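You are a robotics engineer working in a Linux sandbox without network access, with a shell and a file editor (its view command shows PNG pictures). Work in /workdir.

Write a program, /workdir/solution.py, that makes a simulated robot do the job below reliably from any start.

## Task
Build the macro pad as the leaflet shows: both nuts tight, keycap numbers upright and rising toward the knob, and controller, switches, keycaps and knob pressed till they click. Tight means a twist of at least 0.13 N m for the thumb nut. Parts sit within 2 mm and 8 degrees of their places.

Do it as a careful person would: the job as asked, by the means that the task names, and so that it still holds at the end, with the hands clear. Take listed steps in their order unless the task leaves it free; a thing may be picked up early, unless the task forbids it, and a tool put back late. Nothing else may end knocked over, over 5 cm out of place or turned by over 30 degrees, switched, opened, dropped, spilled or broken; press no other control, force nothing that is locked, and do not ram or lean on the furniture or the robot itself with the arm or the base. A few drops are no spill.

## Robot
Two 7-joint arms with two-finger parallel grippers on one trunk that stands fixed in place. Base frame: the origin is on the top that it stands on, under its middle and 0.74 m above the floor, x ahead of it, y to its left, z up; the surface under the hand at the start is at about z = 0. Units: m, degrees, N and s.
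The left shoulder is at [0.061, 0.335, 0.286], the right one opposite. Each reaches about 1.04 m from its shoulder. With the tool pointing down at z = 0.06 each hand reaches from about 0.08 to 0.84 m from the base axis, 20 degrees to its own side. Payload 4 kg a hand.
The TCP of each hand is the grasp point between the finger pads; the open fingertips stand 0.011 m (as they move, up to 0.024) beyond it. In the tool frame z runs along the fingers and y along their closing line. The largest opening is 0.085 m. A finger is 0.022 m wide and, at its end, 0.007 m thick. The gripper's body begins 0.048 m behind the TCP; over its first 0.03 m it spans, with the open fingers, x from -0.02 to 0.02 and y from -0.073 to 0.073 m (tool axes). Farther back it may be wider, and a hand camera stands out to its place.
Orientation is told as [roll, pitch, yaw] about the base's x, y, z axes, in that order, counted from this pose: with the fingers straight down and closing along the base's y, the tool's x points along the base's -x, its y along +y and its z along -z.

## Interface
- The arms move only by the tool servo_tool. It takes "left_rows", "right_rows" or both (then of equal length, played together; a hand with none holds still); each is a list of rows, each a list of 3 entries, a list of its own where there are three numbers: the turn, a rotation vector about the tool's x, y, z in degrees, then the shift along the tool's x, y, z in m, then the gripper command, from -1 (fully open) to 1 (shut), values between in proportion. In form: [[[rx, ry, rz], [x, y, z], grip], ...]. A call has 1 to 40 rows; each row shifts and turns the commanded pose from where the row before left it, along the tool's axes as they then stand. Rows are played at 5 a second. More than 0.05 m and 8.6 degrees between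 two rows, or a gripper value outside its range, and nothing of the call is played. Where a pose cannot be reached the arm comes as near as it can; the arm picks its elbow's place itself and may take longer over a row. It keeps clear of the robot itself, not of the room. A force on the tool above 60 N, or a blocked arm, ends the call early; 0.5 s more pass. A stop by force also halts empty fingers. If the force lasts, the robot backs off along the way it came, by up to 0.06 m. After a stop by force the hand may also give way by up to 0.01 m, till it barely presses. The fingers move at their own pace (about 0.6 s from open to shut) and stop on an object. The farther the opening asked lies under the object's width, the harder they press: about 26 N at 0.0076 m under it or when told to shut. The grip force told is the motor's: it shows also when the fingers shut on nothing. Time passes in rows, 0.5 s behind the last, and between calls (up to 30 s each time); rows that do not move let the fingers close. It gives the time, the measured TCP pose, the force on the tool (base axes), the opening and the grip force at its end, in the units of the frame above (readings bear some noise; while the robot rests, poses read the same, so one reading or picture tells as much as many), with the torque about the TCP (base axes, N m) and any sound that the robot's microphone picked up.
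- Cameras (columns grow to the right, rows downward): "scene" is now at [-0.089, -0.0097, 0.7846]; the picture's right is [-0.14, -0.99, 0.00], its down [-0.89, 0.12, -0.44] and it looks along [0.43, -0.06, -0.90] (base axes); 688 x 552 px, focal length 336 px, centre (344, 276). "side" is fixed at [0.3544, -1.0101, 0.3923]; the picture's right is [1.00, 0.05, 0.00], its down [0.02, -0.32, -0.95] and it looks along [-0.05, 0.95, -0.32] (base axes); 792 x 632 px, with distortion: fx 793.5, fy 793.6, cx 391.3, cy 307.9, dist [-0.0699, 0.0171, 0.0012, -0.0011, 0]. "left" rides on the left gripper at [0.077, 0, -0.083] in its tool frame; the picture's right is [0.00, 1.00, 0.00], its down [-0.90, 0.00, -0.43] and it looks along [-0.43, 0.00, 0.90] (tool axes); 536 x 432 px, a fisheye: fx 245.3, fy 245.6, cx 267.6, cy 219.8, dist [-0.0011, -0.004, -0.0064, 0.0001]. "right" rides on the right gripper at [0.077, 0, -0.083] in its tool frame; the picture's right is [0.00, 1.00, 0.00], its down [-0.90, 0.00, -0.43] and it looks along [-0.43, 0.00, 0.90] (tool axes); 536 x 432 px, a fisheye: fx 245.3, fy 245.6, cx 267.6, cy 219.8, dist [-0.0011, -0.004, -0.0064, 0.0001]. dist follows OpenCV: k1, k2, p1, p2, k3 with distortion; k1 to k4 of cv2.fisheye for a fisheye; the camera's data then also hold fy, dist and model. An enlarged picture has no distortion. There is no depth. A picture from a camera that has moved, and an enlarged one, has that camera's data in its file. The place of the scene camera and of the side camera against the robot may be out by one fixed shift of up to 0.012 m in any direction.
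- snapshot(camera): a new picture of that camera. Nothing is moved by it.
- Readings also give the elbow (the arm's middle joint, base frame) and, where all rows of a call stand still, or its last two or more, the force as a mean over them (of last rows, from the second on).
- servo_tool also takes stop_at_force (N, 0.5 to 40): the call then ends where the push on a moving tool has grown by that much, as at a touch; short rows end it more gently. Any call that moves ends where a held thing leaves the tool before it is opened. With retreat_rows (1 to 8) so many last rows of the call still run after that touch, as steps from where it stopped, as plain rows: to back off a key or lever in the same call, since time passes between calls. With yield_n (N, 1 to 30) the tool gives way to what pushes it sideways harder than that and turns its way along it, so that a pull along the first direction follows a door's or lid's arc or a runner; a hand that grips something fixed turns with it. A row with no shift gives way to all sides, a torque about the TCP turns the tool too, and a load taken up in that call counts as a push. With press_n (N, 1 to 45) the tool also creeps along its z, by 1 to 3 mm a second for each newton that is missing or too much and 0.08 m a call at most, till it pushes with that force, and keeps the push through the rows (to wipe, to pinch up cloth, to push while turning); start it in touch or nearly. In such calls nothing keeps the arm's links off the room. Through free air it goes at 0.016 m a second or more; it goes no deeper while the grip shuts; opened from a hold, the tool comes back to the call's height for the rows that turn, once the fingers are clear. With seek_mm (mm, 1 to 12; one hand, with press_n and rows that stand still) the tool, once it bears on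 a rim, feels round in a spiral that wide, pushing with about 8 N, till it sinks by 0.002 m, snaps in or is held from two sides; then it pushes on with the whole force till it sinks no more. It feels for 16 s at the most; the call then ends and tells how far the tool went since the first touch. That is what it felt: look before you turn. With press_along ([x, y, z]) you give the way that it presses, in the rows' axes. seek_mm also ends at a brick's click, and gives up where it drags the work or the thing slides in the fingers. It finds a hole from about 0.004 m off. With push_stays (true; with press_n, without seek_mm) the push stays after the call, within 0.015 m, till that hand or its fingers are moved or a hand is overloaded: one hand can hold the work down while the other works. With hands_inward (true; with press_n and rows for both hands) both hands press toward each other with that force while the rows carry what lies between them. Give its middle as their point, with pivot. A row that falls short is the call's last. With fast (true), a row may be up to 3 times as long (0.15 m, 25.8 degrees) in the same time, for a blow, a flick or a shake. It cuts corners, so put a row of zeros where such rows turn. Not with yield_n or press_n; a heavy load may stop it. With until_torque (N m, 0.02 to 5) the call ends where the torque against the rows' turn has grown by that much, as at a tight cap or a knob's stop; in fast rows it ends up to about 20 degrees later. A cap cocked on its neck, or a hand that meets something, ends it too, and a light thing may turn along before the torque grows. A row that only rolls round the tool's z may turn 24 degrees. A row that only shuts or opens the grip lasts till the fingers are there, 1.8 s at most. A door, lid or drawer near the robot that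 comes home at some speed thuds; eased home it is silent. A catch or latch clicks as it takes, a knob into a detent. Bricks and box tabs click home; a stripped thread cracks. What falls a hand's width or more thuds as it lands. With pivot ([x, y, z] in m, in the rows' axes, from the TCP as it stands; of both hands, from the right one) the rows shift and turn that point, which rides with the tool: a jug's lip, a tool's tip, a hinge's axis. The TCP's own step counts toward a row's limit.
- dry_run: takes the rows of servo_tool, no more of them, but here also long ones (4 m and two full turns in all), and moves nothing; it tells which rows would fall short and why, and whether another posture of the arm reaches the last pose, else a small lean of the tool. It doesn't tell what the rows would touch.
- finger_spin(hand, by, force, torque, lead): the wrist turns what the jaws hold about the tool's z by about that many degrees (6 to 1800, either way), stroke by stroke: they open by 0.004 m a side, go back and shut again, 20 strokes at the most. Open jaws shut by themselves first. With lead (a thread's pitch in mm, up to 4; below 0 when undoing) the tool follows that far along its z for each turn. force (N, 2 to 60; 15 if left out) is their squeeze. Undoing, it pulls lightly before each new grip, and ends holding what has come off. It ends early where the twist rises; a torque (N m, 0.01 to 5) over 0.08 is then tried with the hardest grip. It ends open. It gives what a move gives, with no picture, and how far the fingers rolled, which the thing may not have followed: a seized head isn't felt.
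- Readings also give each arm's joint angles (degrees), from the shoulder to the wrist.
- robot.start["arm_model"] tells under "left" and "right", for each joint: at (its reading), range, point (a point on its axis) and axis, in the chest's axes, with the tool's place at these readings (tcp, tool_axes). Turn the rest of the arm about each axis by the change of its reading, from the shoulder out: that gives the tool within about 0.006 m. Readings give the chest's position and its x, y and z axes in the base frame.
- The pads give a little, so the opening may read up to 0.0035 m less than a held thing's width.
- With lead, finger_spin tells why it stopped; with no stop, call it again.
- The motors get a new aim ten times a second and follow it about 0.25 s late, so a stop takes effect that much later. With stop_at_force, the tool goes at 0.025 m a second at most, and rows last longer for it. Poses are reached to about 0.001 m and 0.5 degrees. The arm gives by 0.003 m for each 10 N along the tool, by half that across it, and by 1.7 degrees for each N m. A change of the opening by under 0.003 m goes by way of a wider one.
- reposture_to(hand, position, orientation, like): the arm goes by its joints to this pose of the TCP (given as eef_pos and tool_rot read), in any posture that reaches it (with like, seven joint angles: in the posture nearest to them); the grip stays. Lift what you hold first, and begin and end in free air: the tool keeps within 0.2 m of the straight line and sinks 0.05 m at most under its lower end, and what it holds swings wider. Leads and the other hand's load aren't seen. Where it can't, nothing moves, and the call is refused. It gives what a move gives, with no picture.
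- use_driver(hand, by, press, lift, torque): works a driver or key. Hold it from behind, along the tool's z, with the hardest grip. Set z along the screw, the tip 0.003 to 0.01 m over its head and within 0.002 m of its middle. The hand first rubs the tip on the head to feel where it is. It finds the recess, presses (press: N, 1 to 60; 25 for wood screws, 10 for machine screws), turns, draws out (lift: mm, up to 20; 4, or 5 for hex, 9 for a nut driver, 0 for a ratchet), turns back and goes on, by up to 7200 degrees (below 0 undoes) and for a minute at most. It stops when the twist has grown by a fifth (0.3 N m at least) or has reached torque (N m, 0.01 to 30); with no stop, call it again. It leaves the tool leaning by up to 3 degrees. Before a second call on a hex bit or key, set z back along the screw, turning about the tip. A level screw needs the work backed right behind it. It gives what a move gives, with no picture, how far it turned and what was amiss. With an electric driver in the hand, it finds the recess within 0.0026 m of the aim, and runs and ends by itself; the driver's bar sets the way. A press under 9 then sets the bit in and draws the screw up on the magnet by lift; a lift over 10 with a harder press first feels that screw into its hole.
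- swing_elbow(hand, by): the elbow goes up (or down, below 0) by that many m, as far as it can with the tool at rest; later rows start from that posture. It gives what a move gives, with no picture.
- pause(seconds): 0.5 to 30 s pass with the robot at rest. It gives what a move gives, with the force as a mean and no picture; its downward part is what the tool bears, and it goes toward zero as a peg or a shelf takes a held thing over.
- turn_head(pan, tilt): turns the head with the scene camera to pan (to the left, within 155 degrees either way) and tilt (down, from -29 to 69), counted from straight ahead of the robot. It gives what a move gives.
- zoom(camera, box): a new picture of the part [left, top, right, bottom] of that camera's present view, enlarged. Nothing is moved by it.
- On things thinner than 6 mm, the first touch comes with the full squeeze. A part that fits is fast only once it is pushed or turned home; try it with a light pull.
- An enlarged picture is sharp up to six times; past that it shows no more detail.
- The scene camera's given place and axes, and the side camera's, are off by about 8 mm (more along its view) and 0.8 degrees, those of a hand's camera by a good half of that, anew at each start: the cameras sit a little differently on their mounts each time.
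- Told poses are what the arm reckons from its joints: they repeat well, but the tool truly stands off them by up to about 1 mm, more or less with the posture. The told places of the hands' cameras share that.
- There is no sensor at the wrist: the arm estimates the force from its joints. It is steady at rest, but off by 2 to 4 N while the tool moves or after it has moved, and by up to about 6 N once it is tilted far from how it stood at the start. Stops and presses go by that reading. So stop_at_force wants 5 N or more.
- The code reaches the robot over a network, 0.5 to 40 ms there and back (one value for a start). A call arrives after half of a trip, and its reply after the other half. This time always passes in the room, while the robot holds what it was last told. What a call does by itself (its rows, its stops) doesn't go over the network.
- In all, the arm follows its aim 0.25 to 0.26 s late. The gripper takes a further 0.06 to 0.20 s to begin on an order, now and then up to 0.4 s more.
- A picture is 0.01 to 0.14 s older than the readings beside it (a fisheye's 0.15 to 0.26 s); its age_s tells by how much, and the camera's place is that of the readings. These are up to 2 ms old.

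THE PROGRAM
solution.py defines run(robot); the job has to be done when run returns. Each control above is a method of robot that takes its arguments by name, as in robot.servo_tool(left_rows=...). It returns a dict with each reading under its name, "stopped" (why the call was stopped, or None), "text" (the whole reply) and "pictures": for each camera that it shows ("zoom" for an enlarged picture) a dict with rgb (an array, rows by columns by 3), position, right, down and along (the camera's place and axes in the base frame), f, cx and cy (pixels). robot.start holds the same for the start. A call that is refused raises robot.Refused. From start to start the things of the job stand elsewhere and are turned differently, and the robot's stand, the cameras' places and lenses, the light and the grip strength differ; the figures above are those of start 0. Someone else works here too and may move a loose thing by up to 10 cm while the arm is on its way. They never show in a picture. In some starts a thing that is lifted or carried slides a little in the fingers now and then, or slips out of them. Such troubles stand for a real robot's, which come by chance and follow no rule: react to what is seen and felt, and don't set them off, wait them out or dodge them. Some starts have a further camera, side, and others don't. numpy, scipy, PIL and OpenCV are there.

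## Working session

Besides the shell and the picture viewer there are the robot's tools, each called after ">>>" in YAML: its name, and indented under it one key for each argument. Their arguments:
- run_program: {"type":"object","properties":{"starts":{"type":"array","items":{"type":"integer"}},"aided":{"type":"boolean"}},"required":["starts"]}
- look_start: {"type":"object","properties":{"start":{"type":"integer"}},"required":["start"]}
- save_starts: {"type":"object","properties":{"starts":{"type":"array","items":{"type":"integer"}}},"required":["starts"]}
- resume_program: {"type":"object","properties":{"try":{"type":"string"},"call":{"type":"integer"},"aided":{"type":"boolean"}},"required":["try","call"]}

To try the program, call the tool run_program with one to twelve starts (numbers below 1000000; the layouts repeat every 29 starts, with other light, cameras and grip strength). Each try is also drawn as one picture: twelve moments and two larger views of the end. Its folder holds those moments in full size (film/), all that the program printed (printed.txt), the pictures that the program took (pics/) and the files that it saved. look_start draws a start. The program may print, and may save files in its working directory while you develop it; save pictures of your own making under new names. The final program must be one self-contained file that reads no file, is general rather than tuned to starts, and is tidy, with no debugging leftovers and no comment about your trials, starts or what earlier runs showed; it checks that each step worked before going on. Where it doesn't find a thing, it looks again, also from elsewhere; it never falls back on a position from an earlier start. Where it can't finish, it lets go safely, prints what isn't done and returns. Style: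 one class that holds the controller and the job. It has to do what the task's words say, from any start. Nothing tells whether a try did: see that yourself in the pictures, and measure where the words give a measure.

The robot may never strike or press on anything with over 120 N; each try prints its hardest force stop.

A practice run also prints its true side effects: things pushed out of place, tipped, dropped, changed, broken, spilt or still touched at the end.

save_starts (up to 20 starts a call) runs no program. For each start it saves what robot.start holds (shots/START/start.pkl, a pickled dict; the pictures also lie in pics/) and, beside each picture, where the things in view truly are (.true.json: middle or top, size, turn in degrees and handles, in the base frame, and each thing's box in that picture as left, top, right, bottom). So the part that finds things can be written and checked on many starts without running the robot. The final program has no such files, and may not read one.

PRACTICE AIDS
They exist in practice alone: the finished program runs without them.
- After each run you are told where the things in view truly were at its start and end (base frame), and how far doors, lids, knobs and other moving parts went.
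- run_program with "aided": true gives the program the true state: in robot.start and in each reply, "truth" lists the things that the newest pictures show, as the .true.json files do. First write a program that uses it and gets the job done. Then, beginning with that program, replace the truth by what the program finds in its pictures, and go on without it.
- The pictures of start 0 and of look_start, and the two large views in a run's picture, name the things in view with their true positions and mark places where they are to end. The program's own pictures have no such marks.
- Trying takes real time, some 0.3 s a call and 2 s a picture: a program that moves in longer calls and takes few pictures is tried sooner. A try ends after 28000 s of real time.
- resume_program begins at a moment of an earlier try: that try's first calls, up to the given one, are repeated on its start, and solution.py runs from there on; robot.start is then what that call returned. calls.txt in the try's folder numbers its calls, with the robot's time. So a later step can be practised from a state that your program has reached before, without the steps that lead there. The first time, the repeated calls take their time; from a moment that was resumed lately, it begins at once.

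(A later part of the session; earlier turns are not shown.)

View /tmp/m.png

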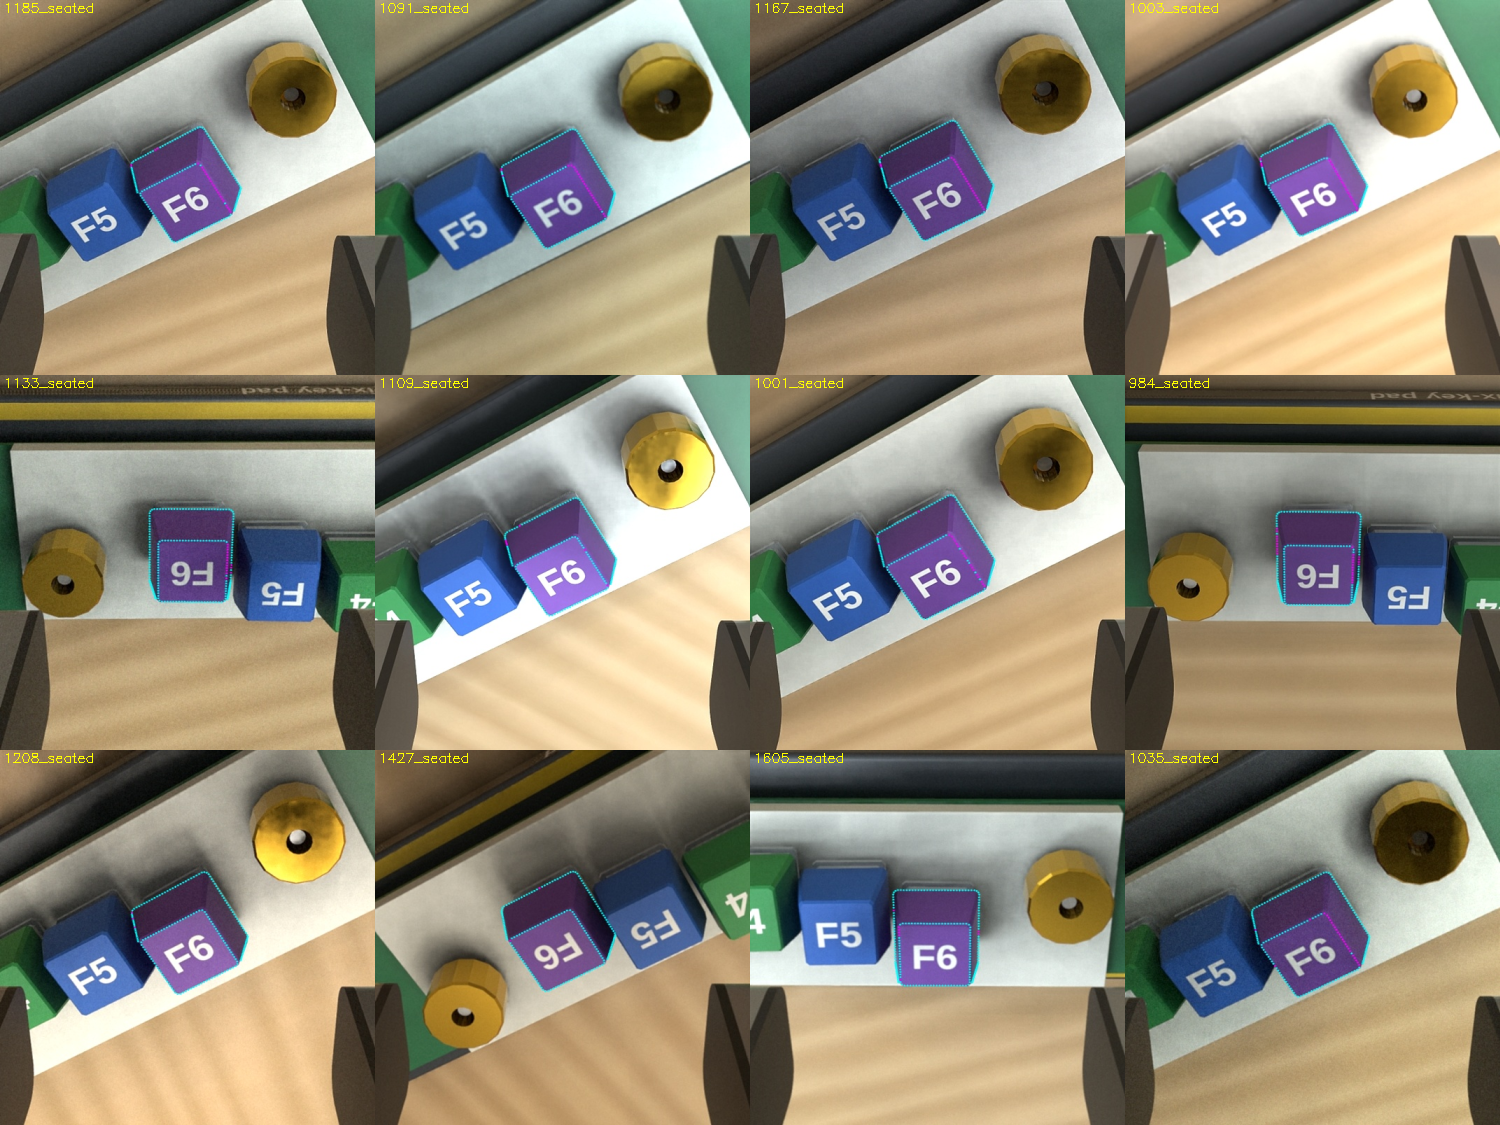

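```bash
cd /workdir; sed -n '/^# -.* shapes/,$p' solution.py | head -0; cat src/p1_shapes.py src/p2_parts.py src/p3a_vision.py | grep -v '#dev$'
```

```text
# ---------------------------------------------------------------- shapes

def oblong(half_x, half_y, cut=0.0, at=(0, 0)):
    """Counterclockwise outline of a rectangle, with its corners cut off if asked."""
    x, y = half_x, half_y
    half = [(x, -y + cut), (x, y - cut), (x - cut, y), (-x + cut, y)] if cut else [(x, -y), (x, y)]
    return np.vstack([half, np.negative(half)]) + at


def ring(radius, at=(0, 0), sides=24, start=0.0):
    angles = np.radians(start) + np.arange(sides) * 2 * np.pi / sides
    return radius * np.c_[np.cos(angles), np.sin(angles)] + at


def solid(colour, lower, z0, z1, upper=None, edges="bst"):
    """A convex body between two outlines. The edges that show: bottom, top, and sharp or round sides."""
    low = np.c_[lower, np.full(len(lower), z0)] * MM
    high = np.c_[lower if upper is None else upper, np.full(len(lower), z1)] * MM
    low_next, high_next = np.roll(low, -1, 0), np.roll(high, -1, 0)
    sides = unit(np.cross(low_next - low, high - low))
    tops = np.tile(UP, (len(low), 1))
    kinds = {"b": (low, low_next, sides, -tops, False), "t": (high, high_next, sides, tops, False),
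             "s": (low, high, sides, np.roll(sides, 1, 0), False), "r": (low, high, sides, np.roll(sides, 1, 0), True)}
    planes = np.vstack([np.c_[sides, -np.sum(sides * low, 1)], [0, 0, 1, -z1 * MM], [0, 0, -1, z0 * MM]])
    return Record(colour=colour, lines=[kinds[kind] for kind in edges], planes=planes, corners=np.vstack([low, high]))


def block(x0, x1, y0, y1, top, bottom=0.0):
    """An upright box, given in m."""
    return solid(None, np.array([(x1, y0), (x1, y1), (x0, y1), (x0, y0)]) / MM, bottom / MM, top / MM, edges="t")


def mark(colour, outline, z, facing=1):
    """An outline drawn on a flat face, or the rim of a hole in it."""
    points = np.c_[outline, np.full(len(outline), z)] * MM
    normals = np.tile(UP * facing, (len(points), 1))
    return Record(colour=colour, lines=[(points, np.roll(points, -1, 0), normals, normals, False)],
                  planes=None, corners=points)


def placed(pieces, pose):
    """The pieces, moved by the pose."""
    axes, result = pose[:3, :3].T, []
    for piece in pieces:
        lines = [(apply(pose, starts), apply(pose, ends), firsts @ axes, seconds @ axes, rounded)
                 for starts, ends, firsts, seconds, rounded in piece.lines]
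        result.append(Record(colour=piece.colour, lines=lines, corners=apply(pose, piece.corners),
                             planes=None if piece.planes is None else piece.planes @ inverse(pose)))
    return result


def edge_model(pieces, spacing):
    """Points along the pieces' edges, each with its direction and the normals of the faces beside it."""
    rows = []
    for piece in pieces:
        for starts, ends, firsts, seconds, rounded in piece.lines:
            counts = np.linalg.norm(ends - starts, axis=1) / (spacing * MM)
            counts = np.maximum(1, np.minimum(counts, 20 + counts / 4) + 0.37).astype(int)
            line = np.repeat(np.arange(len(counts)), counts)
            share = (np.arange(len(line)) - (np.cumsum(counts) - counts)[line] + 0.5) / counts[line]
            steps = (ends - starts)[line]
            rows.append(np.c_[starts[line] + share[:, None] * steps, unit(steps), firsts[line], seconds[line],
                              np.full(len(line), rounded)])
    rows = np.vstack(rows)
    bodies = [piece for piece in pieces if piece.planes is not None]
    return Record(pieces=pieces, points=rows[:, :3], along=rows[:, 3:6], first=rows[:, 6:9], second=rows[:, 9:12],
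                  rounded=rows[:, 12] > 0, planes=np.vstack([body.planes for body in bodies]),
                  starts=np.cumsum([0] + [len(body.planes) for body in bodies[:-1]]),
                  corners=np.vstack([body.corners for body in bodies]))


def hidden(model, points, eye):
    """Which points the model's bodies hide from the eye (all in the model's frame)."""
    outside = points @ model.planes[:, :3].T + model.planes[:, 3] + 0.04 * MM
    rate = (eye - points) @ model.planes[:, :3].T
    crossing = -outside / np.where(np.abs(rate) < 1e-12, 1e-12, rate)
    enter = np.maximum.reduceat(np.where(rate < 0, crossing, 0.0), model.starts, axis=1)
    leave = np.minimum.reduceat(np.where(rate >= 0, crossing, 1.0), model.starts, axis=1)
    return (enter < leave).any(1)


def gaps(model, points):
    """About how far each point lies outside the model's bodies."""
    outside = points @ model.planes[:, :3].T + model.planes[:, 3]
    return np.maximum.reduceat(outside, model.starts, axis=1).min(1)

# ---------------------------------------------------------------- the kit
# The pad's frame: x toward the knob, y away from the yellow stripe, z up from the table.

KEYS = [(-47.625 + 19.05 * i, y) for i, y in enumerate((-6, -2, 3, 6, 3, -2))]
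STUDS = [(-76, 5), (76, 5)]
CAP_COLOURS = ("red", "orange", "yellow", "green", "blue", "purple")
BOARD_LEVEL, PLATE_LEVEL, PLATE_TOP = 18.0, 19.6, 24.55
PITCH = 0.8 * MM


def base_shape():
    pieces = [solid("dark", oblong(131, 30, 0.8), 0, 10, edges="t"),
              mark("yellow", oblong(126.5, 2.2, at=(0, -26.5)), 11.2)]
    for x, y in ((-119, 16), (0, 17), (119, 16)):
        pieces += [solid("yellow", ring(3.55, (x, way * y), 6, 30), 11, 18) for way in (-1, 1)]
    for at in STUDS:
        pieces += [solid("yellow", ring(5.55, at, 6, 30), 11, 18), solid("grey", ring(2.5, at, 16), 18, 33, edges="r"),
                   solid("grey", ring(2.5, at, 16), 33, 34, ring(1.5, at, 16), edges="t")]
    return edge_model(pieces, 1.0)


def board_shape():
    pieces = [solid("green", oblong(126, 22), 0, 1.6)]
    pieces += [mark(None, ring(2.85, at, 16), 1.6) for at in STUDS + KEYS]
    pieces += [solid("dark", oblong(2.15, 17.2, at=(-112 + x, 0)), 1.6, 6.6) for x in (-7.62, 7.62)]
    pieces += [solid("grey", oblong(6, 6, at=(112, 0)), 1.6, 8.1), solid("grey", ring(3, (112, 0)), 8.1, 21, edges="r"),
               solid("grey", ring(3, (112, 0)), 21, 21.8, ring(2, (112, 0)), edges="t")]
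    return edge_model(pieces, 1.0)


def plate_shape():
    pieces = [solid("grey", oblong(87, 22), 0, 5)]
    pieces += [mark("wood", oblong(7.1, 7.1, at=at), 5) for at in KEYS]
    pieces += [mark("wood", ring(2.8, at, 16), 5) for at in STUDS]
    return edge_model(pieces, 1.0)


def nut_shape():
    return edge_model([solid("yellow", ring(6.2, sides=16), 0, 2.5, edges="br"),
                       solid("yellow", ring(9, sides=16), 2.5, 11.5, edges="brt"),
                       solid("yellow", ring(9, sides=16), 11.5, 12, ring(8.5, sides=16), edges="t"),
                       mark(None, ring(2.55, sides=16), 12), mark(None, ring(2.55, sides=16), 0, -1)], 0.7)


def controller_shape():
    pieces = [solid("blue", oblong(9, 16.45), 6.4, 8), solid("dark", oblong(3.5, 3.5, at=(0, -3)), 8, 9),
              solid("grey", oblong(4.4, 3.45, 0.7, at=(0, 13.9)), 8, 11, edges="bt")]
    for x in (-7.62, 7.62):
        pieces += [solid("dark", oblong(1.25, 15.25, at=(x, 0)), 4, 6.4, edges="b"),
                   solid(None, oblong(0.4, 14.4, at=(x, 0)), 0, 4, edges="")]
        pieces += [mark(None, oblong(0.42, 0.42, at=(x, 2.54 * (i - 5.5))), 8.9) for i in range(12)]
    return edge_model(pieces, 0.7)


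def switch_shape():
    return edge_model([solid("dark", ring(2, sides=12), -7.7, -4.9, edges="br"),
                       solid("dark", oblong(6.4, 6.4), -4.9, 0, oblong(6.95, 6.95), edges="bs"),
                       solid("grey", oblong(7.8, 7.8, 0.7), 0, 1, edges="bt"),
                       solid("grey", oblong(6.95, 6.95, 0.55), 1, 6.5, oblong(5.8, 5.8, 0.55), edges="bt"),
                       mark("red", oblong(3, 3), 6.6),
                       solid("red", oblong(2.04, 0.67), 6.6, 10.25, edges="st"),
                       solid("red", oblong(0.67, 2.04), 6.6, 10.25, edges="st")], 0.6)


def keycap_shape(colour):
    return edge_model([solid(colour, oblong(9.07, 9.07, 0.7), 0, 11.1, oblong(7.5, 7.5, 0.7), edges="br"),
                       solid(colour, oblong(7.5, 7.5, 0.7), 11.1, 11.7, oblong(7.04, 7.04, 0.5), edges="t")], 0.6)


def knob_shape():
    """Its side mirrors the table, all but a band down the middle."""
    return edge_model([solid("wood", ring(10), 0, 15, edges="brt"), solid("grey", ring(10), 15, 16, ring(9), edges="t"),
                       solid("grey", ring(5.5), 0, 15, edges=""), solid("grey", ring(10), 0, 1, edges=""),
                       mark(None, ring(3.2, sides=16), 0, -1)], 0.7)


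def finger_reach(opening):
    """How far the fingertips stand beyond the TCP at this opening."""
    return np.sqrt((59.4 * MM) ** 2 - (opening / 2 - 4.9 * MM) ** 2) - 35.1 * MM


def pads_shape(opening):
    """The two finger pads in the tool's frame."""
    arc = np.radians([0, 30, 60, 90])
    corner = np.c_[7.4 + 3.6 * np.cos(arc), 3.6 * np.sin(arc) - 3.6]
    outline = np.vstack([(11, -37.2), corner, corner[::-1] * (-1, 1), (-11, -37.2)])
    pad = [solid(None, outline, 0, 1.57, edges="bt"), solid(None, outline, 1.57, 6.6, edges="")]
    for way in (-1, 1):
        pad += placed([mark(None, oblong(3.3, 18, at=(-3.3 * way, -19.2)), 11)], turn("y", 90 * way))
    place = shift(y=-opening / 2, z=finger_reach(opening)) @ turn("x", 90)
    return edge_model(placed(pad, place) + placed(pad, turn("z", 180) @ place), 0.8)


def fingers_shape(opening):
    """The gripper as plain blocks in the tool's frame: the pads, their thicker backs and the body."""
    inner, tip = opening / 2, finger_reach(opening)
    finger = [block(-0.011, 0.011, inner, inner + 0.007, tip, tip - 0.038),
              block(-0.008, 0.008, inner, inner + 0.014, tip - 0.007, tip - 0.038),
              block(-0.016, 0.016, inner + 0.003, inner + 0.04, tip - 0.038, -0.08)]
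    body = block(-0.02, 0.02, -0.073, 0.073, -0.048, -0.078)
    return edge_model(finger + placed(finger, turn("z", 180)) + [body], 2.0)


@functools.cache
def fingertips(opening):
    """Points on the fingers' ends, in the tool's frame."""
    points = fingers_shape(opening).points
    return points[points[:, 2] > -0.005]


def faces(across, half_width, half_length, x=0.0):
    """Two opposite faces of a part that may be gripped: across which heading, their size, and where along its x."""
    return Record(across=across, width=2 * half_width * MM, half_length=half_length * MM, x=x * MM)


def make_part(name, model, colours, area, lies, likeness, sides, band, lowest, seats, entry, slack, top, **more):
    """What the robot knows of a kind of part (mm and degrees).

    colours, area: how it shows from above. lies: how it can rest, as (heading of the tilt's axis, tilt).
    likeness: the turn after which its shape is the same. band: the heights between which the pads hold it.
    lowest: how low on it the fingertips may be. entry: how far above its seat it first meets it.
    slack: the least and the most that it may be above its seat when let go. top: where to press on it.
    taper: how its faces slope. clear: the share of its edges that a picture must show.
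    started: the height under which it is surely in its seat. calm: the tilts at which it may be laid down.
    slope: how far from level the line across the gripped faces may be. firm: the least hold that will do.
    """
    restings = [turn("x", by) @ turn("z", -about) for about, by in lies]
    restings = [raised(pose, -apply(pose, model.corners)[:, 2].min()) for pose in restings]
    low, high = model.corners.min(0), model.corners.max(0)
    usual = dict(long=False, round=False, legend=False, clicks=False, taper=0, clear=0.58, started=(entry - 1) * MM,
                 calm=(0, 18), slope=0.15, firm=0.08)
    return Record(**{**usual, **more}, name=name, model=model, colours=colours, area=area, restings=restings,
                  likeness=likeness, sides=sides, band=np.multiply(band, MM), lowest=lowest * MM,
                  middle=(low + high) / 2, radius=np.linalg.norm(high - low) / 2, entry=entry * MM,
                  seats=[shift(*np.multiply(seat, MM)) for seat in seats], slack=np.multiply(slack, MM),
                  top=np.multiply(top, MM))


def make_kit():
    """The parts. `board_end` is the board as gripped by its sockets or encoder, to be laid across the base."""
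    flat, board = dict(long=True, clear=0.68, started=6 * MM, calm=(0, 0)), board_shape()
    return Record(
        base=make_part("base", base_shape(), ("dark", "yellow"), 15700, [(0, 0)], 360, [], (1, 10), 1,
                       [], 0, (0, 0), (0, 0, 11), long=True, clear=0.55),
        board=make_part("board", board, ("green",), 11000, [(0, 0)], 360, [faces(90, 22, 60)], (0, 1.6), -4,
                        [(0, 0, BOARD_LEVEL)], 16, (-1, 4), (0, 0, 1.6), firm=0.62, **flat),
        board_end=make_part("board", board, ("green",), 11000, [(0, 0)], 360,
                            [faces(90, 17.2, 10, -112), faces(0, 9.8, 10, -112), faces(0, 6, 5, 112),
                             faces(90, 6, 5, 112)], (1.6, 6.6), 2.1,
                            itertools.product((-37, 37), (-90, -20, 20, 90), [11]), 25, (0, 0), (0, 0, 1.6),
                            firm=0.2, **flat),
        plate=make_part("plate", plate_shape(), ("grey",), 7600, [(0, 0)], 360, [faces(90, 22, 45)], (0, 5), 0.8,
                        [(0, 0, PLATE_LEVEL)], 14.4, (-1, 4), (0, -10, 5), slope=0.5, **flat),
        nut=make_part("nut", nut_shape(), ("yellow",), 260, [(0, 0), (11.25, 90), (0, 180)], 22.5,
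                      [faces(by, 8.83, 1.7) for by in np.arange(11.25, 180, 22.5)], (2.5, 11.5), 2.5,
                      [(*at, PLATE_TOP) for at in STUDS], 9.5, (0, 4), (0, 0, 12),
                      round=True, started=6.5 * MM, clear=0.55),
        controller=make_part("controller", controller_shape(), ("blue", "dark"), 480,
                             [(0, 0), (0, 180), (90, 101), (270, 101)], 360, [faces(0, 9, 11), faces(90, 16.9, 6)],
                             (4.5, 8), 4, [(-112, 0, BOARD_LEVEL + 2.6)], 4, (1.5, 2), (0, -2, 9), clicks=True),
        switch=make_part("switch", switch_shape(), ("grey", "red", "dark"), 250,
                         [(0, by) for by in (0, 31.3, 74, 110, 136)], 90, [faces(0, 7.8, 7), faces(90, 7.8, 7)],
                         (0, 1), -2.2, [(*at, PLATE_TOP) for at in KEYS], 8, (2, 4), (0, 0, 10.25),
                         clicks=True, taper=11.8, started=6.5 * MM, clear=0.52, calm=(26, 33)),
        caps=[make_part(f"keycap F{i + 1}", keycap_shape(colour), (colour,), 330, [(0, 0), (0, 97.8), (0, 180)], 90,
                        [faces(0, 9, 7), faces(90, 9, 7)], (1, 11.7), 2, [(*KEYS[i], PLATE_TOP + 6.5)], 4, (2.1, 2.1),
                        (0, 0, 11.7), clicks=True, taper=7.8, legend=True, started=3.5 * MM)
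              for i, colour in enumerate(CAP_COLOURS)],
        knob=make_part("knob", knob_shape(), ("grey",), 260, [(0, 0), (0, 87), (0, 180)], 15,
                       [faces(by, 9.9, 1.3) for by in np.arange(7.5, 180, 15)], (1, 15), 3,
                       [(112, 0, BOARD_LEVEL + 12)], 10, (2.5, 3.5), (0, 0, 16), clicks=True, round=True, clear=0.5))

# ---------------------------------------------------------------- pictures and model fitting

def make_view(picture, pose=None):
    """A pinhole picture, smoothed a little, with its camera's pose (x right, y down, z along)."""
    if pose is None:
        pose = camera_pose(picture)
    tone = cv2.GaussianBlur(np.ascontiguousarray(picture["rgb"][:, :, :3], np.float32), (0, 0), 0.9)
    return Record(tone=tone, pose=pose, f=picture["f"], covers=[], size=np.array(tone.shape[1::-1]),
                  centre=np.array([picture["cx"], picture["cy"]]) - 0.5)


def camera_pose(picture):
    axes = np.array([picture["right"], picture["down"], picture["along"]], float).T
    return frame(Rotation.from_matrix(axes).as_matrix(), picture["position"])


def project(view, points):
    seen = apply(inverse(view.pose), points)
    return seen[..., :2] / np.maximum(seen[..., 2:], 1e-3) * view.f + view.centre


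def on_level(view, pixels, z):
    """Where the pixels' rays meet the level plane at height z."""
    flat = (np.asarray(pixels, float) - view.centre) / view.f
    rays = np.concatenate([flat, np.ones_like(flat[..., :1])], -1) @ view.pose[:3, :3].T
    return view.pose[:3, 3] + rays * (z - view.pose[2, 3]) / np.minimum(rays[..., 2:], -0.05)


def sample(image, pixels):
    pixels = pixels.astype(np.float32)
    return cv2.remap(image, pixels[..., 0], pixels[..., 1], cv2.INTER_LINEAR, borderMode=cv2.BORDER_REPLICATE)


def visible_edges(model, pose, view, most=700):
    """The edge points that the view should show: their indices, pixels and normals in the picture."""
    eye = apply(inverse(pose), view.pose[:3, 3])
    sight = unit(eye - model.points)
    first, second = np.sum(sight * model.first, 1), np.sum(sight * model.second, 1)
    shown = np.where(model.rounded, first * second < 0, np.maximum(first, second) > 0.03)
    pixels = project(view, apply(pose, model.points))
    shown &= ((pixels > 4) & (pixels < view.size - 5)).all(1) & (np.abs(np.sum(sight * model.along, 1)) < 0.97)
    index = np.flatnonzero(shown)
    index = index[np.linspace(0, len(index) - 1, min(len(index), most)).astype(int)]
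    index = index[~hidden(model, model.points[index], eye)]
    for cover, place in view.covers:
        back = inverse(place)
        index = index[~hidden(cover, apply(back @ pose, model.points[index]), apply(back, view.pose[:3, 3]))]
    ahead = project(view, apply(pose, model.points[index] + 0.1 * MM * model.along[index]))
    along = unit(ahead - pixels[index])
    return index, pixels[index], np.c_[-along[:, 1], along[:, 0]]


def nearest_edges(view, pixels, normals, reach):
    """For each point the offset along its normal to the likeliest edge in the picture, and its clearness."""
    steps = np.arange(-int(2.5 * reach) - 3, int(2.5 * reach) + 4)
    line = pixels[:, None] + steps[None, :, None] * normals[:, None]
    side = 1.5 * np.c_[normals[:, 1], -normals[:, 0]][:, None]
    profile = sum(sample(view.tone, line + k * side) for k in (-1, 0, 1)) / 3
    slope = np.linalg.norm(profile[:, 2:] - profile[:, :-2], axis=2) / 2
    before, peak, after = slope[:, :-2], slope[:, 1:-1], slope[:, 2:]
    offset = steps[2:-2] + np.clip((after - before) / (2 * np.maximum(2 * peak - before - after, 1e-6)), -0.5, 0.5)
    faint = 0.045 * (profile[:, 2:-2].mean(2) + 25)
    clear = np.where((peak >= before) & (peak > after), peak ** 2 / (peak ** 2 + faint ** 2), 0.0)
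    best = np.argmax(clear * np.exp(-0.5 * (offset / reach) ** 2), axis=1)
    rows = np.arange(len(pixels))
    return offset[rows, best], clear[rows, best]


def edge_terms(model, pose, view, reach, most=700):
    """Offsets to the picture's edges, their weights, and how they change with a step of the pose."""
    index, pixels, normals = visible_edges(model, pose, view, most)
    if not len(index):
        return np.zeros(0), np.zeros(0), np.zeros((0, 6)), np.zeros((0, 3))
    offset, clear = nearest_edges(view, pixels, normals, reach)
    points = apply(pose, model.points[index])
    seen = apply(inverse(view.pose), points)
    slope = np.c_[normals, -np.sum(normals * seen[:, :2], 1) / seen[:, 2]] * view.f / seen[:, 2:]
    slope = slope @ view.pose[:3, :3].T
    weight = clear * np.exp(-0.5 * (offset / reach) ** 2)
    return offset, weight, np.c_[slope, np.cross(points - pose[:3, 3], slope)], points


def fit(model, pose, views, leeway, reaches=(8, 5, 3, 2, 1.3), axes=np.eye(3)):
    """Pulls the model onto the views' edges. `leeway` is how far off it may be: along the axes (mm) and about them."""
    prior, spread = pose, np.r_[np.multiply(leeway[:3], MM), np.radians(leeway[3:])]
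    scaled = np.kron(np.eye(2), axes) / spread
    stiffness = scaled @ scaled.T
    for reach in reaches:
        for _ in range(4):
            matrix, pull = stiffness.copy(), stiffness @ difference(prior, pose)
            for view in views:
                offset, weight, slopes, _ = edge_terms(model, pose, view, reach)
                weight = weight / (4 * reach ** 2)
                matrix += slopes.T @ (slopes * weight[:, None])
                pull += slopes.T @ (offset * weight)
            step = np.linalg.solve(matrix, pull)
            pose = moved(pose, step)
            if np.abs(step[:3]).max() < 0.01 * MM * reach and np.abs(step[3:]).max() < 0.0005 * reach:
                break
    return pose


def match(model, pose, views, reach=1.5, most=700):
    """The share of the model's visible edges that the views bear out."""
    weights = np.concatenate([edge_terms(model, pose, view, reach, most)[1] for view in views])
    return float(weights.sum() / max(len(weights), 40))


def support(model, pose, views):
    """How strongly the views speak for a pose, to compare poses: edges that show count for it, missing ones against."""
    return float(sum(np.sum(edge_terms(model, pose, view, 1.5, 3000)[1] - 0.3) for view in views))


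def coarser(view, factor):
    """The view with so many times fewer pixels to a side."""
    tone = cv2.resize(view.tone, None, fx=1 / factor, fy=1 / factor, interpolation=cv2.INTER_AREA)
    return Record(tone=tone, pose=view.pose, f=view.f / factor, covers=view.covers,
                  centre=(view.centre + 0.5) / factor - 0.5, size=np.array(tone.shape[1::-1]))


def search(model, starts, views, leeway, factor, axes=np.eye(3), most=20):
    """Fits the model from the likeliest of many starts, first in coarser views, and gives the best pose."""
    rough = [coarser(view, factor) for view in views]
    starts = sorted(starts, key=lambda start: -match(model, start, rough, 3, 150))[:most]
    poses = [fit(model, start, rough, leeway, (5, 3, 2, 1.3), axes) for start in starts]
    poses = sorted(poses, key=lambda pose: -match(model, pose, rough))[:most // 4]
    poses = [fit(model, pose, views, leeway, (5, 3, 2, 1.3), axes) for pose in poses]
    return max(poses, key=lambda pose: support(model, pose, views))
```

```bash
cd /workdir; cat src/p3b_find.py src/p6b_look.py | grep -v '#dev$'
```

```text
# ---------------------------------------------------------------- finding parts by colour
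# A tint is log(red / green), log(green / blue) and a little of log(green), less that of the table's wood.

TINTS = {"wood": (0, 0, 0), "brown": (0.11, 0.12, -0.08), "grey": (-0.16, -0.27, 0.04), "dark": (-0.19, -0.3, -0.14),
         "red": (0.66, -0.08, -0.12), "orange": (0.4, 0.4, -0.06), "yellow": (0.05, 0.74, -0.02),
         "green": (-0.76, 0.13, -0.04), "blue": (-0.42, -0.68, -0.08), "purple": (0.15, -0.7, -0.09)}
DULL = ("grey", "dark")
LEVELS = (0, 0.01, 0.022)  # the heights at which a small part may lie: on the table, on a tray, on the pad


def add_tints(view):
    logs = np.log(view.tone + 5)
    tint = np.dstack([logs[..., 0] - logs[..., 1], logs[..., 1] - logs[..., 2], 0.18 * logs[..., 1]])
    few = np.ascontiguousarray(tint[::4, ::4])
    places = on_level(view, 4 * np.dstack(np.indices(few.shape[:2])[::-1]), 0)
    woody = (np.abs(few[..., :2] - (0.16, 0.28)) < (0.17, 0.18)).all(2)
    between_walls = woody & (np.abs(places[..., :2] - (0.2, -0.2)) < (0.22, 0.58)).all(2)
    woody = between_walls if between_walls.sum() > 0.1 * woody.sum() else woody
    wood = np.zeros_like(few) + (np.median(few[woody], 0) if woody.any() else np.float32([0.14, 0.26, 0.8]))
    for limit, blur in ((0.14, 20), (0.1, 12), (0.07, 8)):
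        near = (np.linalg.norm((few - wood)[..., :2], axis=2) < limit).astype(np.float32)
        total = cv2.GaussianBlur(few * near[..., None], (0, 0), blur) + 0.01 * wood
        wood = total / (cv2.GaussianBlur(near, (0, 0), blur)[..., None] + 0.01)
    view.hue, view.tint = tint[..., :2].copy(), tint - cv2.resize(wood, tuple(view.size))
    view.novel = off_table(view.tint)
    view.weight, view.on_pad = np.ones_like(view.novel), np.zeros_like(view.novel)
    view.sharpness = cv2.dilate(np.hypot(*np.gradient(logs[..., 1])), np.ones((5, 5), np.uint8))
    return view


def unlike(tint, colour):
    """From 0 where the tint is that of the colour to 1 where it is quite another."""
    wanted = np.float32(TINTS[colour])
    return np.minimum(np.linalg.norm(tint - wanted, axis=-1) / (0.22 + 0.5 * np.linalg.norm(wanted[:2])), 1)


def off_table(tint):
    return np.minimum(unlike(tint, "wood"), unlike(tint, "brown"))


def discount(view, assembly, pose):
    """Takes the pad's own colours as no news where the view shows it; the plate's holes then show the board."""
    canvas = paint(assembly, pose, view, view.novel.shape)
    for number, colour in enumerate(["green", *list(TINTS)[1:]]):
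        there = cv2.dilate(np.uint8(canvas == number), np.ones((7, 7))) > 0
        view.novel[there] = np.minimum(view.novel[there], unlike(view.tint[there], colour))
    view.weight[canvas == list(TINTS).index("grey")], view.on_pad[canvas >= 0] = 2.5, 1
    return view


def ground_plan(view, level, cell):
    """The view's tints as from straight above, on a grid of places, and which of these the view shows."""
    seen = on_level(view, np.array([(0, 0), (0, 1), (1, 0), (1, 1)]) * view.size, level)
    low, high = (np.clip(bound, TABLE_LOW, TABLE_HIGH) for bound in (seen.min(0)[:2], seen.max(0)[:2]))
    x, y = np.meshgrid(*(np.arange(a, b + 2 * cell, cell) for a, b in zip(low, high)), indexing="ij")
    places = np.dstack([x, y, np.full_like(x, level)])
    pixels = project(view, places)
    return Record(places=places, pixels=pixels, tint=sample(view.tint, pixels),
                  shown=((pixels > 0) & (pixels < view.size - 1)).all(2))


def spots(part, view):
    """Places with a patch of the part's colours and size, each with a score and a heading, the best first."""
    cell = 3 * MM if part.long else 1.5 * MM
    plan = ground_plan(view, 0.01, cell)
    gains = sample(view.novel, plan.pixels) - np.min([unlike(plan.tint, colour) for colour in part.colours], axis=0)
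    gains = np.float32(np.clip(gains, 0, 1) * sample(view.weight, plan.pixels) * plan.shown)
    half = np.abs(part.model.corners[:, :2]).max(0) if part.long else np.full(2, np.sqrt(part.area) / 2 * MM)
    steps = np.arange(-int(1.1 * half[0] / cell) - 8, int(1.1 * half[0] / cell) + 9) * cell
    grid = np.stack(np.meshgrid(steps, steps, indexing="ij"), -1)
    headings, scores = range(0, 180, 3) if part.long else [0], []
    for by in headings:
        beyond = (np.abs(grid @ turn("z", by)[:2, :2]) - half).max(2)
        inner, border = beyond < -1 * MM, (beyond > 3.5 * MM) & (beyond < 10 * MM)
        kernel = inner / inner.sum() - border / border.sum()
        scores.append(cv2.filter2D(gains, -1, kernel.astype(np.float32), borderType=cv2.BORDER_CONSTANT))
    best, which = np.max(scores, 0), np.argmax(scores, 0)
    best *= cv2.erode(np.uint8(plan.shown), np.ones((19, 19), np.uint8), borderValue=0)
    best *= best == cv2.dilate(best, np.ones((15, 15))) if part.long else 1
    found = []
    while best.max() > 0.13:
        i, j = np.unravel_index(best.argmax(), best.shape)
        found.append(Record(place=plan.places[i, j], score=float(best[i, j]), heading=headings[which[i, j]]))
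        best[max(i - 7, 0):i + 8, max(j - 7, 0):j + 8] = 0
    return found


def window(view, point, half, count):
    """A square part of the view round a point, `half` m to each side, with its gain for each colour."""
    scale = count / 2 / (half * view.f / apply(inverse(view.pose), point)[2])
    corner = project(view, point) - count / 2 / scale
    tint, novel, on_pad = (cv2.warpAffine(image, np.c_[scale * np.eye(2), -scale * corner], (count, count))
                           for image in (view.tint, view.novel, view.on_pad))
    return Record(pose=view.pose, f=view.f * scale, centre=(view.centre - corner) * scale, count=count,
                  gains=[off_table(tint) - unlike(tint, colour) for colour in TINTS],
                  news=[(novel - unlike(tint, colour)) * (on_pad if colour in DULL else 1) for colour in TINTS])


def paint(model, pose, view, shape):
    """The number of the colour that the model would show at each pixel; -1 where it has none."""
    canvas = np.full(shape, -1, np.int32)
    eye = apply(inverse(pose), view.pose[:3, 3])
    coloured = [piece for piece in model.pieces if piece.colour]
    for piece in sorted(coloured, key=lambda piece: -abs(piece.corners[:, 2].mean().round(6) - eye[2])):
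        outline = cv2.convexHull(np.int32(8 * project(view, apply(pose, piece.corners))))
        cv2.fillConvexPoly(canvas, outline, list(TINTS).index(piece.colour), cv2.LINE_8, 3)
    return canvas


def colour_fit(part, pose, patch, margin):
    """The pose, slid by up to `margin` pixels to where the part's colours fit the window best, and how well."""
    inner = Record(pose=patch.pose, f=patch.f, centre=patch.centre - margin)
    canvas = paint(part.model, pose, inner, (patch.count - 2 * margin,) * 2)
    scores = np.zeros((2 * margin + 1,) * 2, np.float32)
    for number in np.unique(canvas[canvas >= 0]):
        scores += cv2.matchTemplate(patch.gains[number], np.float32(canvas == number), cv2.TM_CCORR)
    _, total, _, at = cv2.minMaxLoc(scores)
    middle = apply(pose, part.middle)
    slid = on_level(patch, project(patch, middle) + at - margin, middle[2])
    return Record(pose=shift(*(slid - middle)) @ pose, total=total, share=total / max(np.sum(canvas >= 0), 1))


def telling_colour(part, pose, patch):
    """How clearly one of the part's colours stands out where the pose puts it; dull ones count only on the pad."""
    canvas = paint(part.model, pose, patch, (patch.count,) * 2)
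    return max(float(news[canvas == number].sum() / max(np.sum(canvas == number), 200 if colour in DULL else 40))
               for number, (colour, news) in enumerate(zip(TINTS, patch.news)) if colour in part.colours)


def recognise(part, spot, wide, close):
    """The part's pose at the spot, from a wide and a close view, and how well the edges bear it out."""
    room = (0.025 if part.long else 0.012)
    patch = window(wide, spot.place, part.radius + room, 200 if part.long else 80)
    margin = int(patch.count / 2 * 0.7 * room / (part.radius + room))
    guesses, leaders = [], []
    for resting in part.restings:
        level, own = abs(resting[2, 2]) > 0.99, []
        for by in (0, 180) if part.long else np.arange(0, part.likeness if level else 360, 15):
            pose = raised(turn("z", spot.heading + by) @ resting, 0.008 * part.long)
            middle = apply(pose, part.middle)
            place = on_level(wide, project(wide, spot.place), middle[2])
            own.append(colour_fit(part, shift(*(place - middle)) @ pose, patch, margin))
        own.sort(key=lambda guess: -guess.total)
        leaders, guesses = leaders + own[:1], guesses + own[1:]
    guesses = leaders + sorted(guesses, key=lambda guess: -guess.total)[:7]
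    results, fullest = [], max(1, *(guess.total for guess in leaders))
    for guess, level in itertools.product(guesses, (0, 0.015) if part.long else LEVELS):
        sight = close.pose[:3, 3] - guess.pose[:3, 3]
        pose = shift(*sight * level / sight[2]) @ guess.pose
        if part.long:
            starts = [pose @ shift(x * MM) @ turn("x", by) for x in range(-12, 13, 4) for by in (0, -15, 15)]
            starts.append(fit(part.model, pose, [close], (20, 20, 10, 10, 10, 10), (14, 8, 5)))
            pose = search(part.model, starts, [close], (10, 10, 8, 8, 8, 8), 2, most=8)
        else:
            pose = fit(part.model, pose, [close], (5, 5, 2, 4, 4, 15), (14, 8, 5, 3, 2, 1.3))
        colours, lowest = colour_fit(part, pose, patch, 1), apply(pose, part.model.corners)[:, 2].min()
        afloat = 0 if part.long else min(20 * abs(lowest), 0.08) + 40 * max(-lowest - 3 * MM, 0)
        results.append(Record(pose=pose, colours=colours.share, patch=patch, support=support(part.model, pose, [close]),
                              score=colours.total / fullest - afloat))
    strongest = max(1, *(result.support for result in results))
    best = max(results, key=lambda result: result.score + 0.6 * result.support / strongest)
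    best.edges = match(part.model, best.pose, [close])
    sight, lowest = close.pose[:3, 3] - best.pose[:3, 3], apply(best.pose, part.model.corners)[:, 2].min()
    best.pose = shift(*sight * max(-lowest, 0) / sight[2]) @ best.pose
    return best


def edge_maps(view, margin):
    """For eight directions and each pixel, how clearly edges across that direction show in the square round it."""
    right, down = np.gradient(view.tone, axis=(1, 0))
    total, faint = np.sum(right ** 2 + down ** 2, 2) + 1e-6, 0.06 * (view.tone.mean(2) + 25)
    maps = []
    for by in np.arange(8) * np.pi / 8:
        across = np.sum((right * np.cos(by) + down * np.sin(by)) ** 2, 2) / total
        clear = np.float32(across ** 4 * total / (total + faint ** 2))
        maps.append(np.pad(cv2.GaussianBlur(cv2.dilate(clear, np.ones((2, 2))), (0, 0), 1), margin))
    return np.lib.stride_tricks.sliding_window_view(np.array(maps), (2 * margin + 1,) * 2, (1, 2))


def recognise_tumbled(part, spot, wide, close):
    """As `recognise`, for a small part that may lie any way up, as it does where it leans on something."""
    rough, margin, patch = coarser(close, 3), 36, window(wide, spot.place, part.radius + 0.012, 80)
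    maps, guesses = edge_maps(rough, margin), []
    middle = on_level(wide, project(wide, spot.place), 0.02)

    def judged(pose, edges):
        colours = telling_colour(part, pose, patch)
        return Record(pose=pose, patch=patch, edges=edges, colours=colours, score=edges + min(colours, 0.3))

    def refined(guess, view, leeway, reaches):
        pose = fit(part.model, guess.pose, [view], leeway, reaches)
        return judged(pose, match(part.model, pose, [view]))

    def best(results, count):
        return sorted(results, key=lambda result: -result.score)[:count]

    for lean, roll in itertools.product(range(0, 181, 15), np.arange(0, part.likeness, 15)):
        for by in np.linspace(0, 360, max(round(24 * np.sin(np.radians(lean))), 1), endpoint=False):
            pose = shift(*middle) @ turn("z", by) @ turn("x", lean) @ turn("z", roll) @ shift(*-part.middle)
            _, pixels, normals = visible_edges(part.model, pose, rough, 260)
            ways = np.round(np.arctan2(normals[:, 1], normals[:, 0]) * 8 / np.pi).astype(int) % 8
            scores = maps[(ways, *pixels.round().astype(int).T[::-1])].sum(0) / max(len(ways), 40)
            _, edges, _, at = cv2.minMaxLoc(scores)
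            slid = on_level(rough, project(rough, middle) + at - margin, middle[2])
            guesses.append(judged(shift(*(slid - middle)) @ pose, edges))
    guesses = [refined(guess, rough, (4, 4, 12, 10, 10, 10), (4, 2.5, 1.5)) for guess in best(guesses, 40)]
    return best([refined(guess, close, (3, 3, 8, 6, 6, 6), (5, 3, 2, 1.3)) for guess in best(guesses, 8)], 1)[0]


def read_legend(pose, view):
    """The keycap's pose turned so that its x runs along the writing, and by how much that way wins."""
    steps = np.arange(-5.9, 6, 0.2)
    x, y = np.meshgrid(steps, steps)
    top = np.dstack([x, y, np.full_like(x, 11.7)]) * MM
    letter = (x > -4.35) & (y > -2.43) & (y < 3.24) & ((x < -3.1) | (x < -0.15) & ((y > 2.25) | (abs(y - 0.08) < 0.46)))
    letter = cv2.GaussianBlur(np.float32(letter), (0, 0), 1)[12:50, 4:31]
    scores = []
    for by in range(0, 360, 90):
        face = sample(view.tone, project(view, apply(pose @ turn("z", by), top)))
        ink = np.linalg.norm(face - np.median(face, axis=(0, 1)), axis=2).astype(np.float32)
        scores.append(cv2.matchTemplate(ink[8:54, :35], letter, cv2.TM_CCOEFF_NORMED).max())
    return pose @ turn("z", 90 * np.argmax(scores)), float(np.diff(np.sort(scores))[-1])


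def find_walls(view, plan, wood):
    """The left wall's y and the back wall's x: where the largest stretch ends that is more like wood than wall."""
    x, y, hue = plan.places[..., 0], plan.places[..., 1], sample(view.hue, plan.pixels)
    to_wood, to_wall = (np.linalg.norm(hue - np.median(hue[where], 0), axis=2)
                        for where in (wood & (x < 0.5), plan.shown & (x > 0.85)))
    table = cv2.morphologyEx(np.uint8(wood & (to_wood < to_wall)), cv2.MORPH_OPEN, np.ones((3, 3)))
    numbers = cv2.connectedComponents(table)[1]
    table = numbers == np.bincount(numbers[table > 0]).argmax()
    lefts, backs = np.where(table, y, 0).max(1), np.where(table, x, 0).max(0)
    return np.percentile(lefts[lefts > 0], 60), np.percentile(backs[backs > 0], 70)


def measure_room(view):
    """Walls, the leaflet and other tall things, as solids, from a view of the whole table."""
    plan = ground_plan(view, 0, 4 * MM)
    x, y = plan.places[..., 0], plan.places[..., 1]
    wood = np.uint8((unlike(plan.tint, "wood") < 0.55) & plan.shown)
    wood = cv2.morphologyEx(wood, cv2.MORPH_OPEN, np.ones((3, 3))) > 0
    left, back = find_walls(view, plan, wood)
    tall = ~wood & (x > 0.42) & (x < back - 0.02) & (y < left - 0.02) & plan.shown
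    tall = cv2.morphologyEx(np.uint8(tall), cv2.MORPH_OPEN, np.ones((22, 22)), borderValue=0)
    count, numbers = cv2.connectedComponents(tall)
    lean = turn("z", -90) @ turn("x", 60)
    sheet = edge_model(placed([solid(None, oblong(213, 152, at=(0, 152)), -2, 0, edges="t")], lean), 4)
    solids = [block(-1, 2, left, left + 1, 2), block(back - 0.02, back + 1, -2, 2, 2)]
    for number in range(1, count):
        patch = numbers == number
        front = patch & (x < x[patch].min() + 0.07)
        starts = [shift(x[patch].min() + ahead, (y[front].min() + y[front].max()) / 2) for ahead in (0, 0.025, 0.05)]
        poses = [fit(sheet, start, [view], (30, 30, 12, 0.5, 0.5, 10), (12, 8, 5, 3, 2, 1.3)) for start in starts]
        pose, half = max(poses, key=lambda pose: match(sheet, pose, [view])), 213
        if match(sheet, pose, [view]) > 0.6:
            pose = levelled(frame(pose[:3, :3], on_level(view, project(view, pose[:3, 3]), 0)))
        else:
            pose, half = shift(x[patch].min(), (y[patch].min() + y[patch].max()) / 2), np.ptp(y[patch]) / 2 / MM
        solids += placed([solid(None, oblong(90, half, at=(90, 0)), 0, 263, oblong(14, half, at=(166, 0)))], pose)
    return solids

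    # ------------------------------------------------------------ looking

    def look(self, hand, point, zoom):
        """An enlarged picture from the hand's camera, centred on a point."""
        if not self.at_rest:
            self.call("pause", seconds=0.5)
            self.at_rest = True
        tool, lens = self.tool(hand), self.lenses[hand]
        x, y, z = apply(inverse(tool @ CAMERA @ self.mount[hand]), point)
        size = np.array(lens["rgb"].shape[1::-1])
        half = size / 2 / zoom
        middle = (lens["cx"], lens["cy"]) + lens["f"] * np.arctan2(np.hypot(x, y), z) * unit(np.array([x, y]))
        middle = np.clip(middle, half, size - half)
        box = np.round(np.r_[middle - half, middle + half]).astype(int).tolist()
        picture = self.call("zoom", camera=hand, box=box)["pictures"]["zoom"]
        view = make_view(picture, camera_pose(picture) @ self.mount[hand])
        view.covers = [(fingers_shape(self.width(hand)), tool)]
        return view

    def calibrate(self, hand):
        """Finds where the hand's camera truly sits, from how it sees the finger pads."""
        self.set_opening(hand, 0.028)
        for _ in range(3):
            self.mount[hand] = np.eye(4)
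            view = self.look(hand, apply(self.tool(hand), [0, 0, 0.004]), 3.2)
            view.covers, view.pose = [], inverse(self.tool(hand)) @ view.pose
            pads = pads_shape(self.width(hand))
            offsets = itertools.product(np.arange(-9, 9.1, 1), np.arange(-9, 9.1, 1), (-8, 0, 8))
            starts = [shift(*CAMERA[:3, :3] @ offset * MM) for offset in offsets]
            starts.sort(key=lambda start: -match(pads, start, [view], 5, 120))
            poses = [fit(pads, start, [view], (4, 4, 4, 0.4, 0.4, 0.4), (6, 4, 2, 1.3)) for start in starts[:25]]
            pose = max(poses, key=lambda pose: match(pads, pose, [view]))
            if match(pads, pose, [view]) > 0.6:
                self.mount[hand] = inverse(view.pose) @ inverse(pose) @ view.pose
                return
            self.glide(hand, self.aim[hand] @ turn("z", -20))
        raise RuntimeError(f"the {hand} camera does not make out the fingers")

    def survey(self):
        """Looks over the table with the head's camera; the first time, it also measures the room."""
        for hand in HANDS:
            self.park(hand)
        self.call("turn_head", pan=0, tilt=66)
        self.call("pause", seconds=0.5)
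        whole = add_tints(make_view(self.call("snapshot", camera="scene")["pictures"]["scene"]))
        if not self.surveys:
            self.furniture = measure_room(whole)
            self.update_room()
        self.surveys = [whole]
        for x, y in itertools.product((0.14, 0.46), (-0.42, 0, 0.42)):
            corners = project(whole, [(x + a * 0.18, y + b * 0.24, 0) for a in (-1, 1) for b in (-1, 1)])
            box = np.clip(np.r_[corners.min(0), corners.max(0)], 0, np.tile(whole.size, 2)).round().astype(int)
            picture = self.call("zoom", camera="scene", box=box.tolist())["pictures"]["zoom"]
            self.surveys.append(add_tints(make_view(picture)))
        self.align_surveys()

    def align_surveys(self):
        """Shifts the head's views by as much as its camera is out; takes the pad's colours out of the close ones."""
        for view in self.surveys:
            view.pose = self.scene_error @ view.pose
        for view in self.surveys[1:] if self.pad is not None else []:
            discount(view, self.assembly, self.pad)

    def look_round(self, hand, place, part):
        """A wide view from the hand's camera in which to look for a part."""
        view = add_tints(self.look(hand, place, 2))
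        return view if part.long else discount(view, self.assembly, self.pad)

    def credit(self, place, view):
        """From 1 down to 0, how far to believe a sighting: not where the robot or the room may be the cause."""
        ray = np.linspace(place, view.pose[:3, 3], 60)
        if place[0] < -0.08 or any(gaps(model, apply(inverse(pose), ray)).min() < 0.005 for model, pose in view.covers):
            return 0.0
        return np.interp(gaps(self.room, ray[:40]).min(), (-0.02, -0.015, 0.004), (0, 0.6, 1))

    def sightings(self, part, views, least):
        """Spots in the views where the part may lie, the likeliest first."""
        known = [place for name, place in self.visited if name == part.name]
        found, result = [(spot, view) for view in views for spot in spots(part, view) if spot.score > least], []
        for spot, view in found:
            spot.score *= self.credit(spot.place, view)
        for spot, _ in sorted(found, key=lambda pair: -pair[0].score):
            apart = 0.03 if part.long else 0.013
            if spot.score > 0 and all(np.linalg.norm((spot.place - place)[:2]) > apart for place in known):
                known.append(spot.place)
                result.append(spot)
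        return result

    def hover(self, place, height, hands):
        """Brings a camera over a place, at about that height, and tells whose it is."""
        options = []
        for hand, yaw, lean, off in itertools.product(hands, range(0, 360, 30), (0, 20, -20), (10, 35)):
            tool = upright_tool((0, 0, 0), yaw, lean)
            sight = apply(tool @ turn("y", -off), UP)
            tool = shift(*(place - sight * height - apply(tool, CAMERA[:3, 3]))) @ tool
            column = self.column(hand, tool, max(self.width(hand), 0.05), 0, self.held[hand])
            if column is not None:
                cost = self.effort(column) + 0.01 * (abs(lean) + abs(off - lean - 10)) + 1.5 * hands.index(hand)
                cost += sum(distance(tool @ CAMERA, camera) < 0.06 for camera in self.failed_views)
                options.append((cost + 3 * self.unseen(tool, place), column))
        for _, column in sorted(options, key=lambda option: option[0])[:3]:
            if self.enter(column):
                if self.width(column.hand) < 0.045 and not self.holds(column.hand):
                    self.set_opening(column.hand, 0.05)
                return column.hand
            if any(distance(column.top, skeleton(column.hand, bump)[2]) < 0.2 for bump in self.bumps[column.hand]):
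                break
        return None

    def hands_for(self, *places):
        """Both hands, first the one that reaches the places more easily."""
        def trouble(hand):
            spans = [np.linalg.norm((place - shoulder(hand))[:2]) for place in places]
            return sum(max(0.27 - span, 0) + 2 * max(span - 0.68, 0) + 0.02 * span for span in spans) \
                + 0.01 * self.is_parked(hand)
        return sorted(HANDS, key=trouble)

    def identify(self, part, spot, wide, close):
        """The part as it lies at a spot; None unless edges and colours bear it out and it is still loose."""
        found = recognise(part, spot, wide, close)
        rivals = [colour_fit(cap, found.pose, found.patch, 1).share for cap in self.kit.caps if part.legend]
        doubts = sum(distance(found.pose, pose) < 0.015 for pose in self.refuted)
        spare = found.edges - part.clear - 0.04 * (tilt(found.pose) > 60) - 0.06 * min(doubts, 2)
        sure = spare > 0 and found.colours >= max([0.12, 0.28 - 0.7 * spare, *rivals])
        legible = sure and part.legend and tilt(found.pose) < 45 and read_legend(found.pose, close)[1] > 0.3
        if not part.long and not legible and spare < 0.12:
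            tumbled = recognise_tumbled(part, spot, wide, close)
            rivals = [telling_colour(cap, tumbled.pose, found.patch) for cap in self.kit.caps if part.legend]
            if tumbled.edges > max(found.edges + 0.05, 0.63) and tumbled.colours >= max([0.28, *rivals]):
                found, sure = tumbled, True
        middle = apply(found.pose, part.middle)
        fitted = [apply(self.pad @ seat, part.middle) for other, seat in self.fitted if other is part]
        return found if sure and all(np.linalg.norm((middle - place)[:2]) > 0.008 for place in fitted) else None

    def inspect(self, part, place, hands, least):
        """Looks for the part at a place, and round it; gives its pose and the wide view, or None."""
        hand = self.hover(place, 0.33 if part.long else 0.2, hands)
        if hand is None:
            return None
        wide = self.look_round(hand, place, part)
        options = self.sightings(part, [wide], least)
        options.sort(key=lambda spot: 4 * np.linalg.norm(spot.place - place) - spot.score)
        for spot in options[:3]:
            if np.linalg.norm(spot.place - place) > 0.14:
                continue
            close = wide if part.long else self.look(hand, spot.place, 6)
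            found = self.identify(part, spot, wide, close)
            if found:
                found.view, found.hand, found.read = wide, hand, False
                if part.legend and tilt(found.pose) < 45:
                    found.pose, lead = read_legend(found.pose, close)
                    found.read = lead > 0.1
                return found
            self.visited.append((part.name, spot.place))
        self.failed_views.append(wide.pose)
        return None

    def find(self, part, near=None, seat=None):
        """Finds the part: near where it last was, where the pictures show its colour, then from place to place.

        A second round goes over the same ground from other sides, and heeds fainter patches of colour.
        """
        def try_at(place):
            hands = self.hands_for(place, place if seat is None else seat[:3, 3])
            found = self.inspect(part, place, hands, least - 0.06)
            self.visited += [] if found else [(part.name, place)]
            return found

        def try_sightings(most, view=None):
            views = [view] if view else self.surveys[:1] if part.long else self.surveys[1:]
            for _ in range(most):
                options = self.sightings(part, views, least - 0.07 * bool(view))
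                found = options and try_at(options[0].place)
                if found or not options:
                    return found
            return None

        def try_from(place):
            hand = self.hover(place, 0.34, self.hands_for(place))
            if hand is None:
                return None
            view = self.look_round(hand, place, part)
            self.failed_views.append(view.pose)
            return try_sightings(2, view)

        least, self.failed_views = 0.35, []
        fresh = len(self.visited) if near is None else None
        found = near is not None and try_at(np.r_[near[:2], 0.01]) or try_sightings(3)
        for least in (0.35, 0.22):
            if not found:
                self.survey()
                self.visited, fresh = [] if fresh is None else self.visited[fresh:], None
                found = try_sightings(4) or near is not None and try_at(np.r_[near[:2], 0.01])
            for x, y in SEARCH_PLACES:
                found = found or try_from(np.array([x, y, 0.01]))
        if not found:
            raise RuntimeError(f"the {part.name} is nowhere to be seen")
        return found
```

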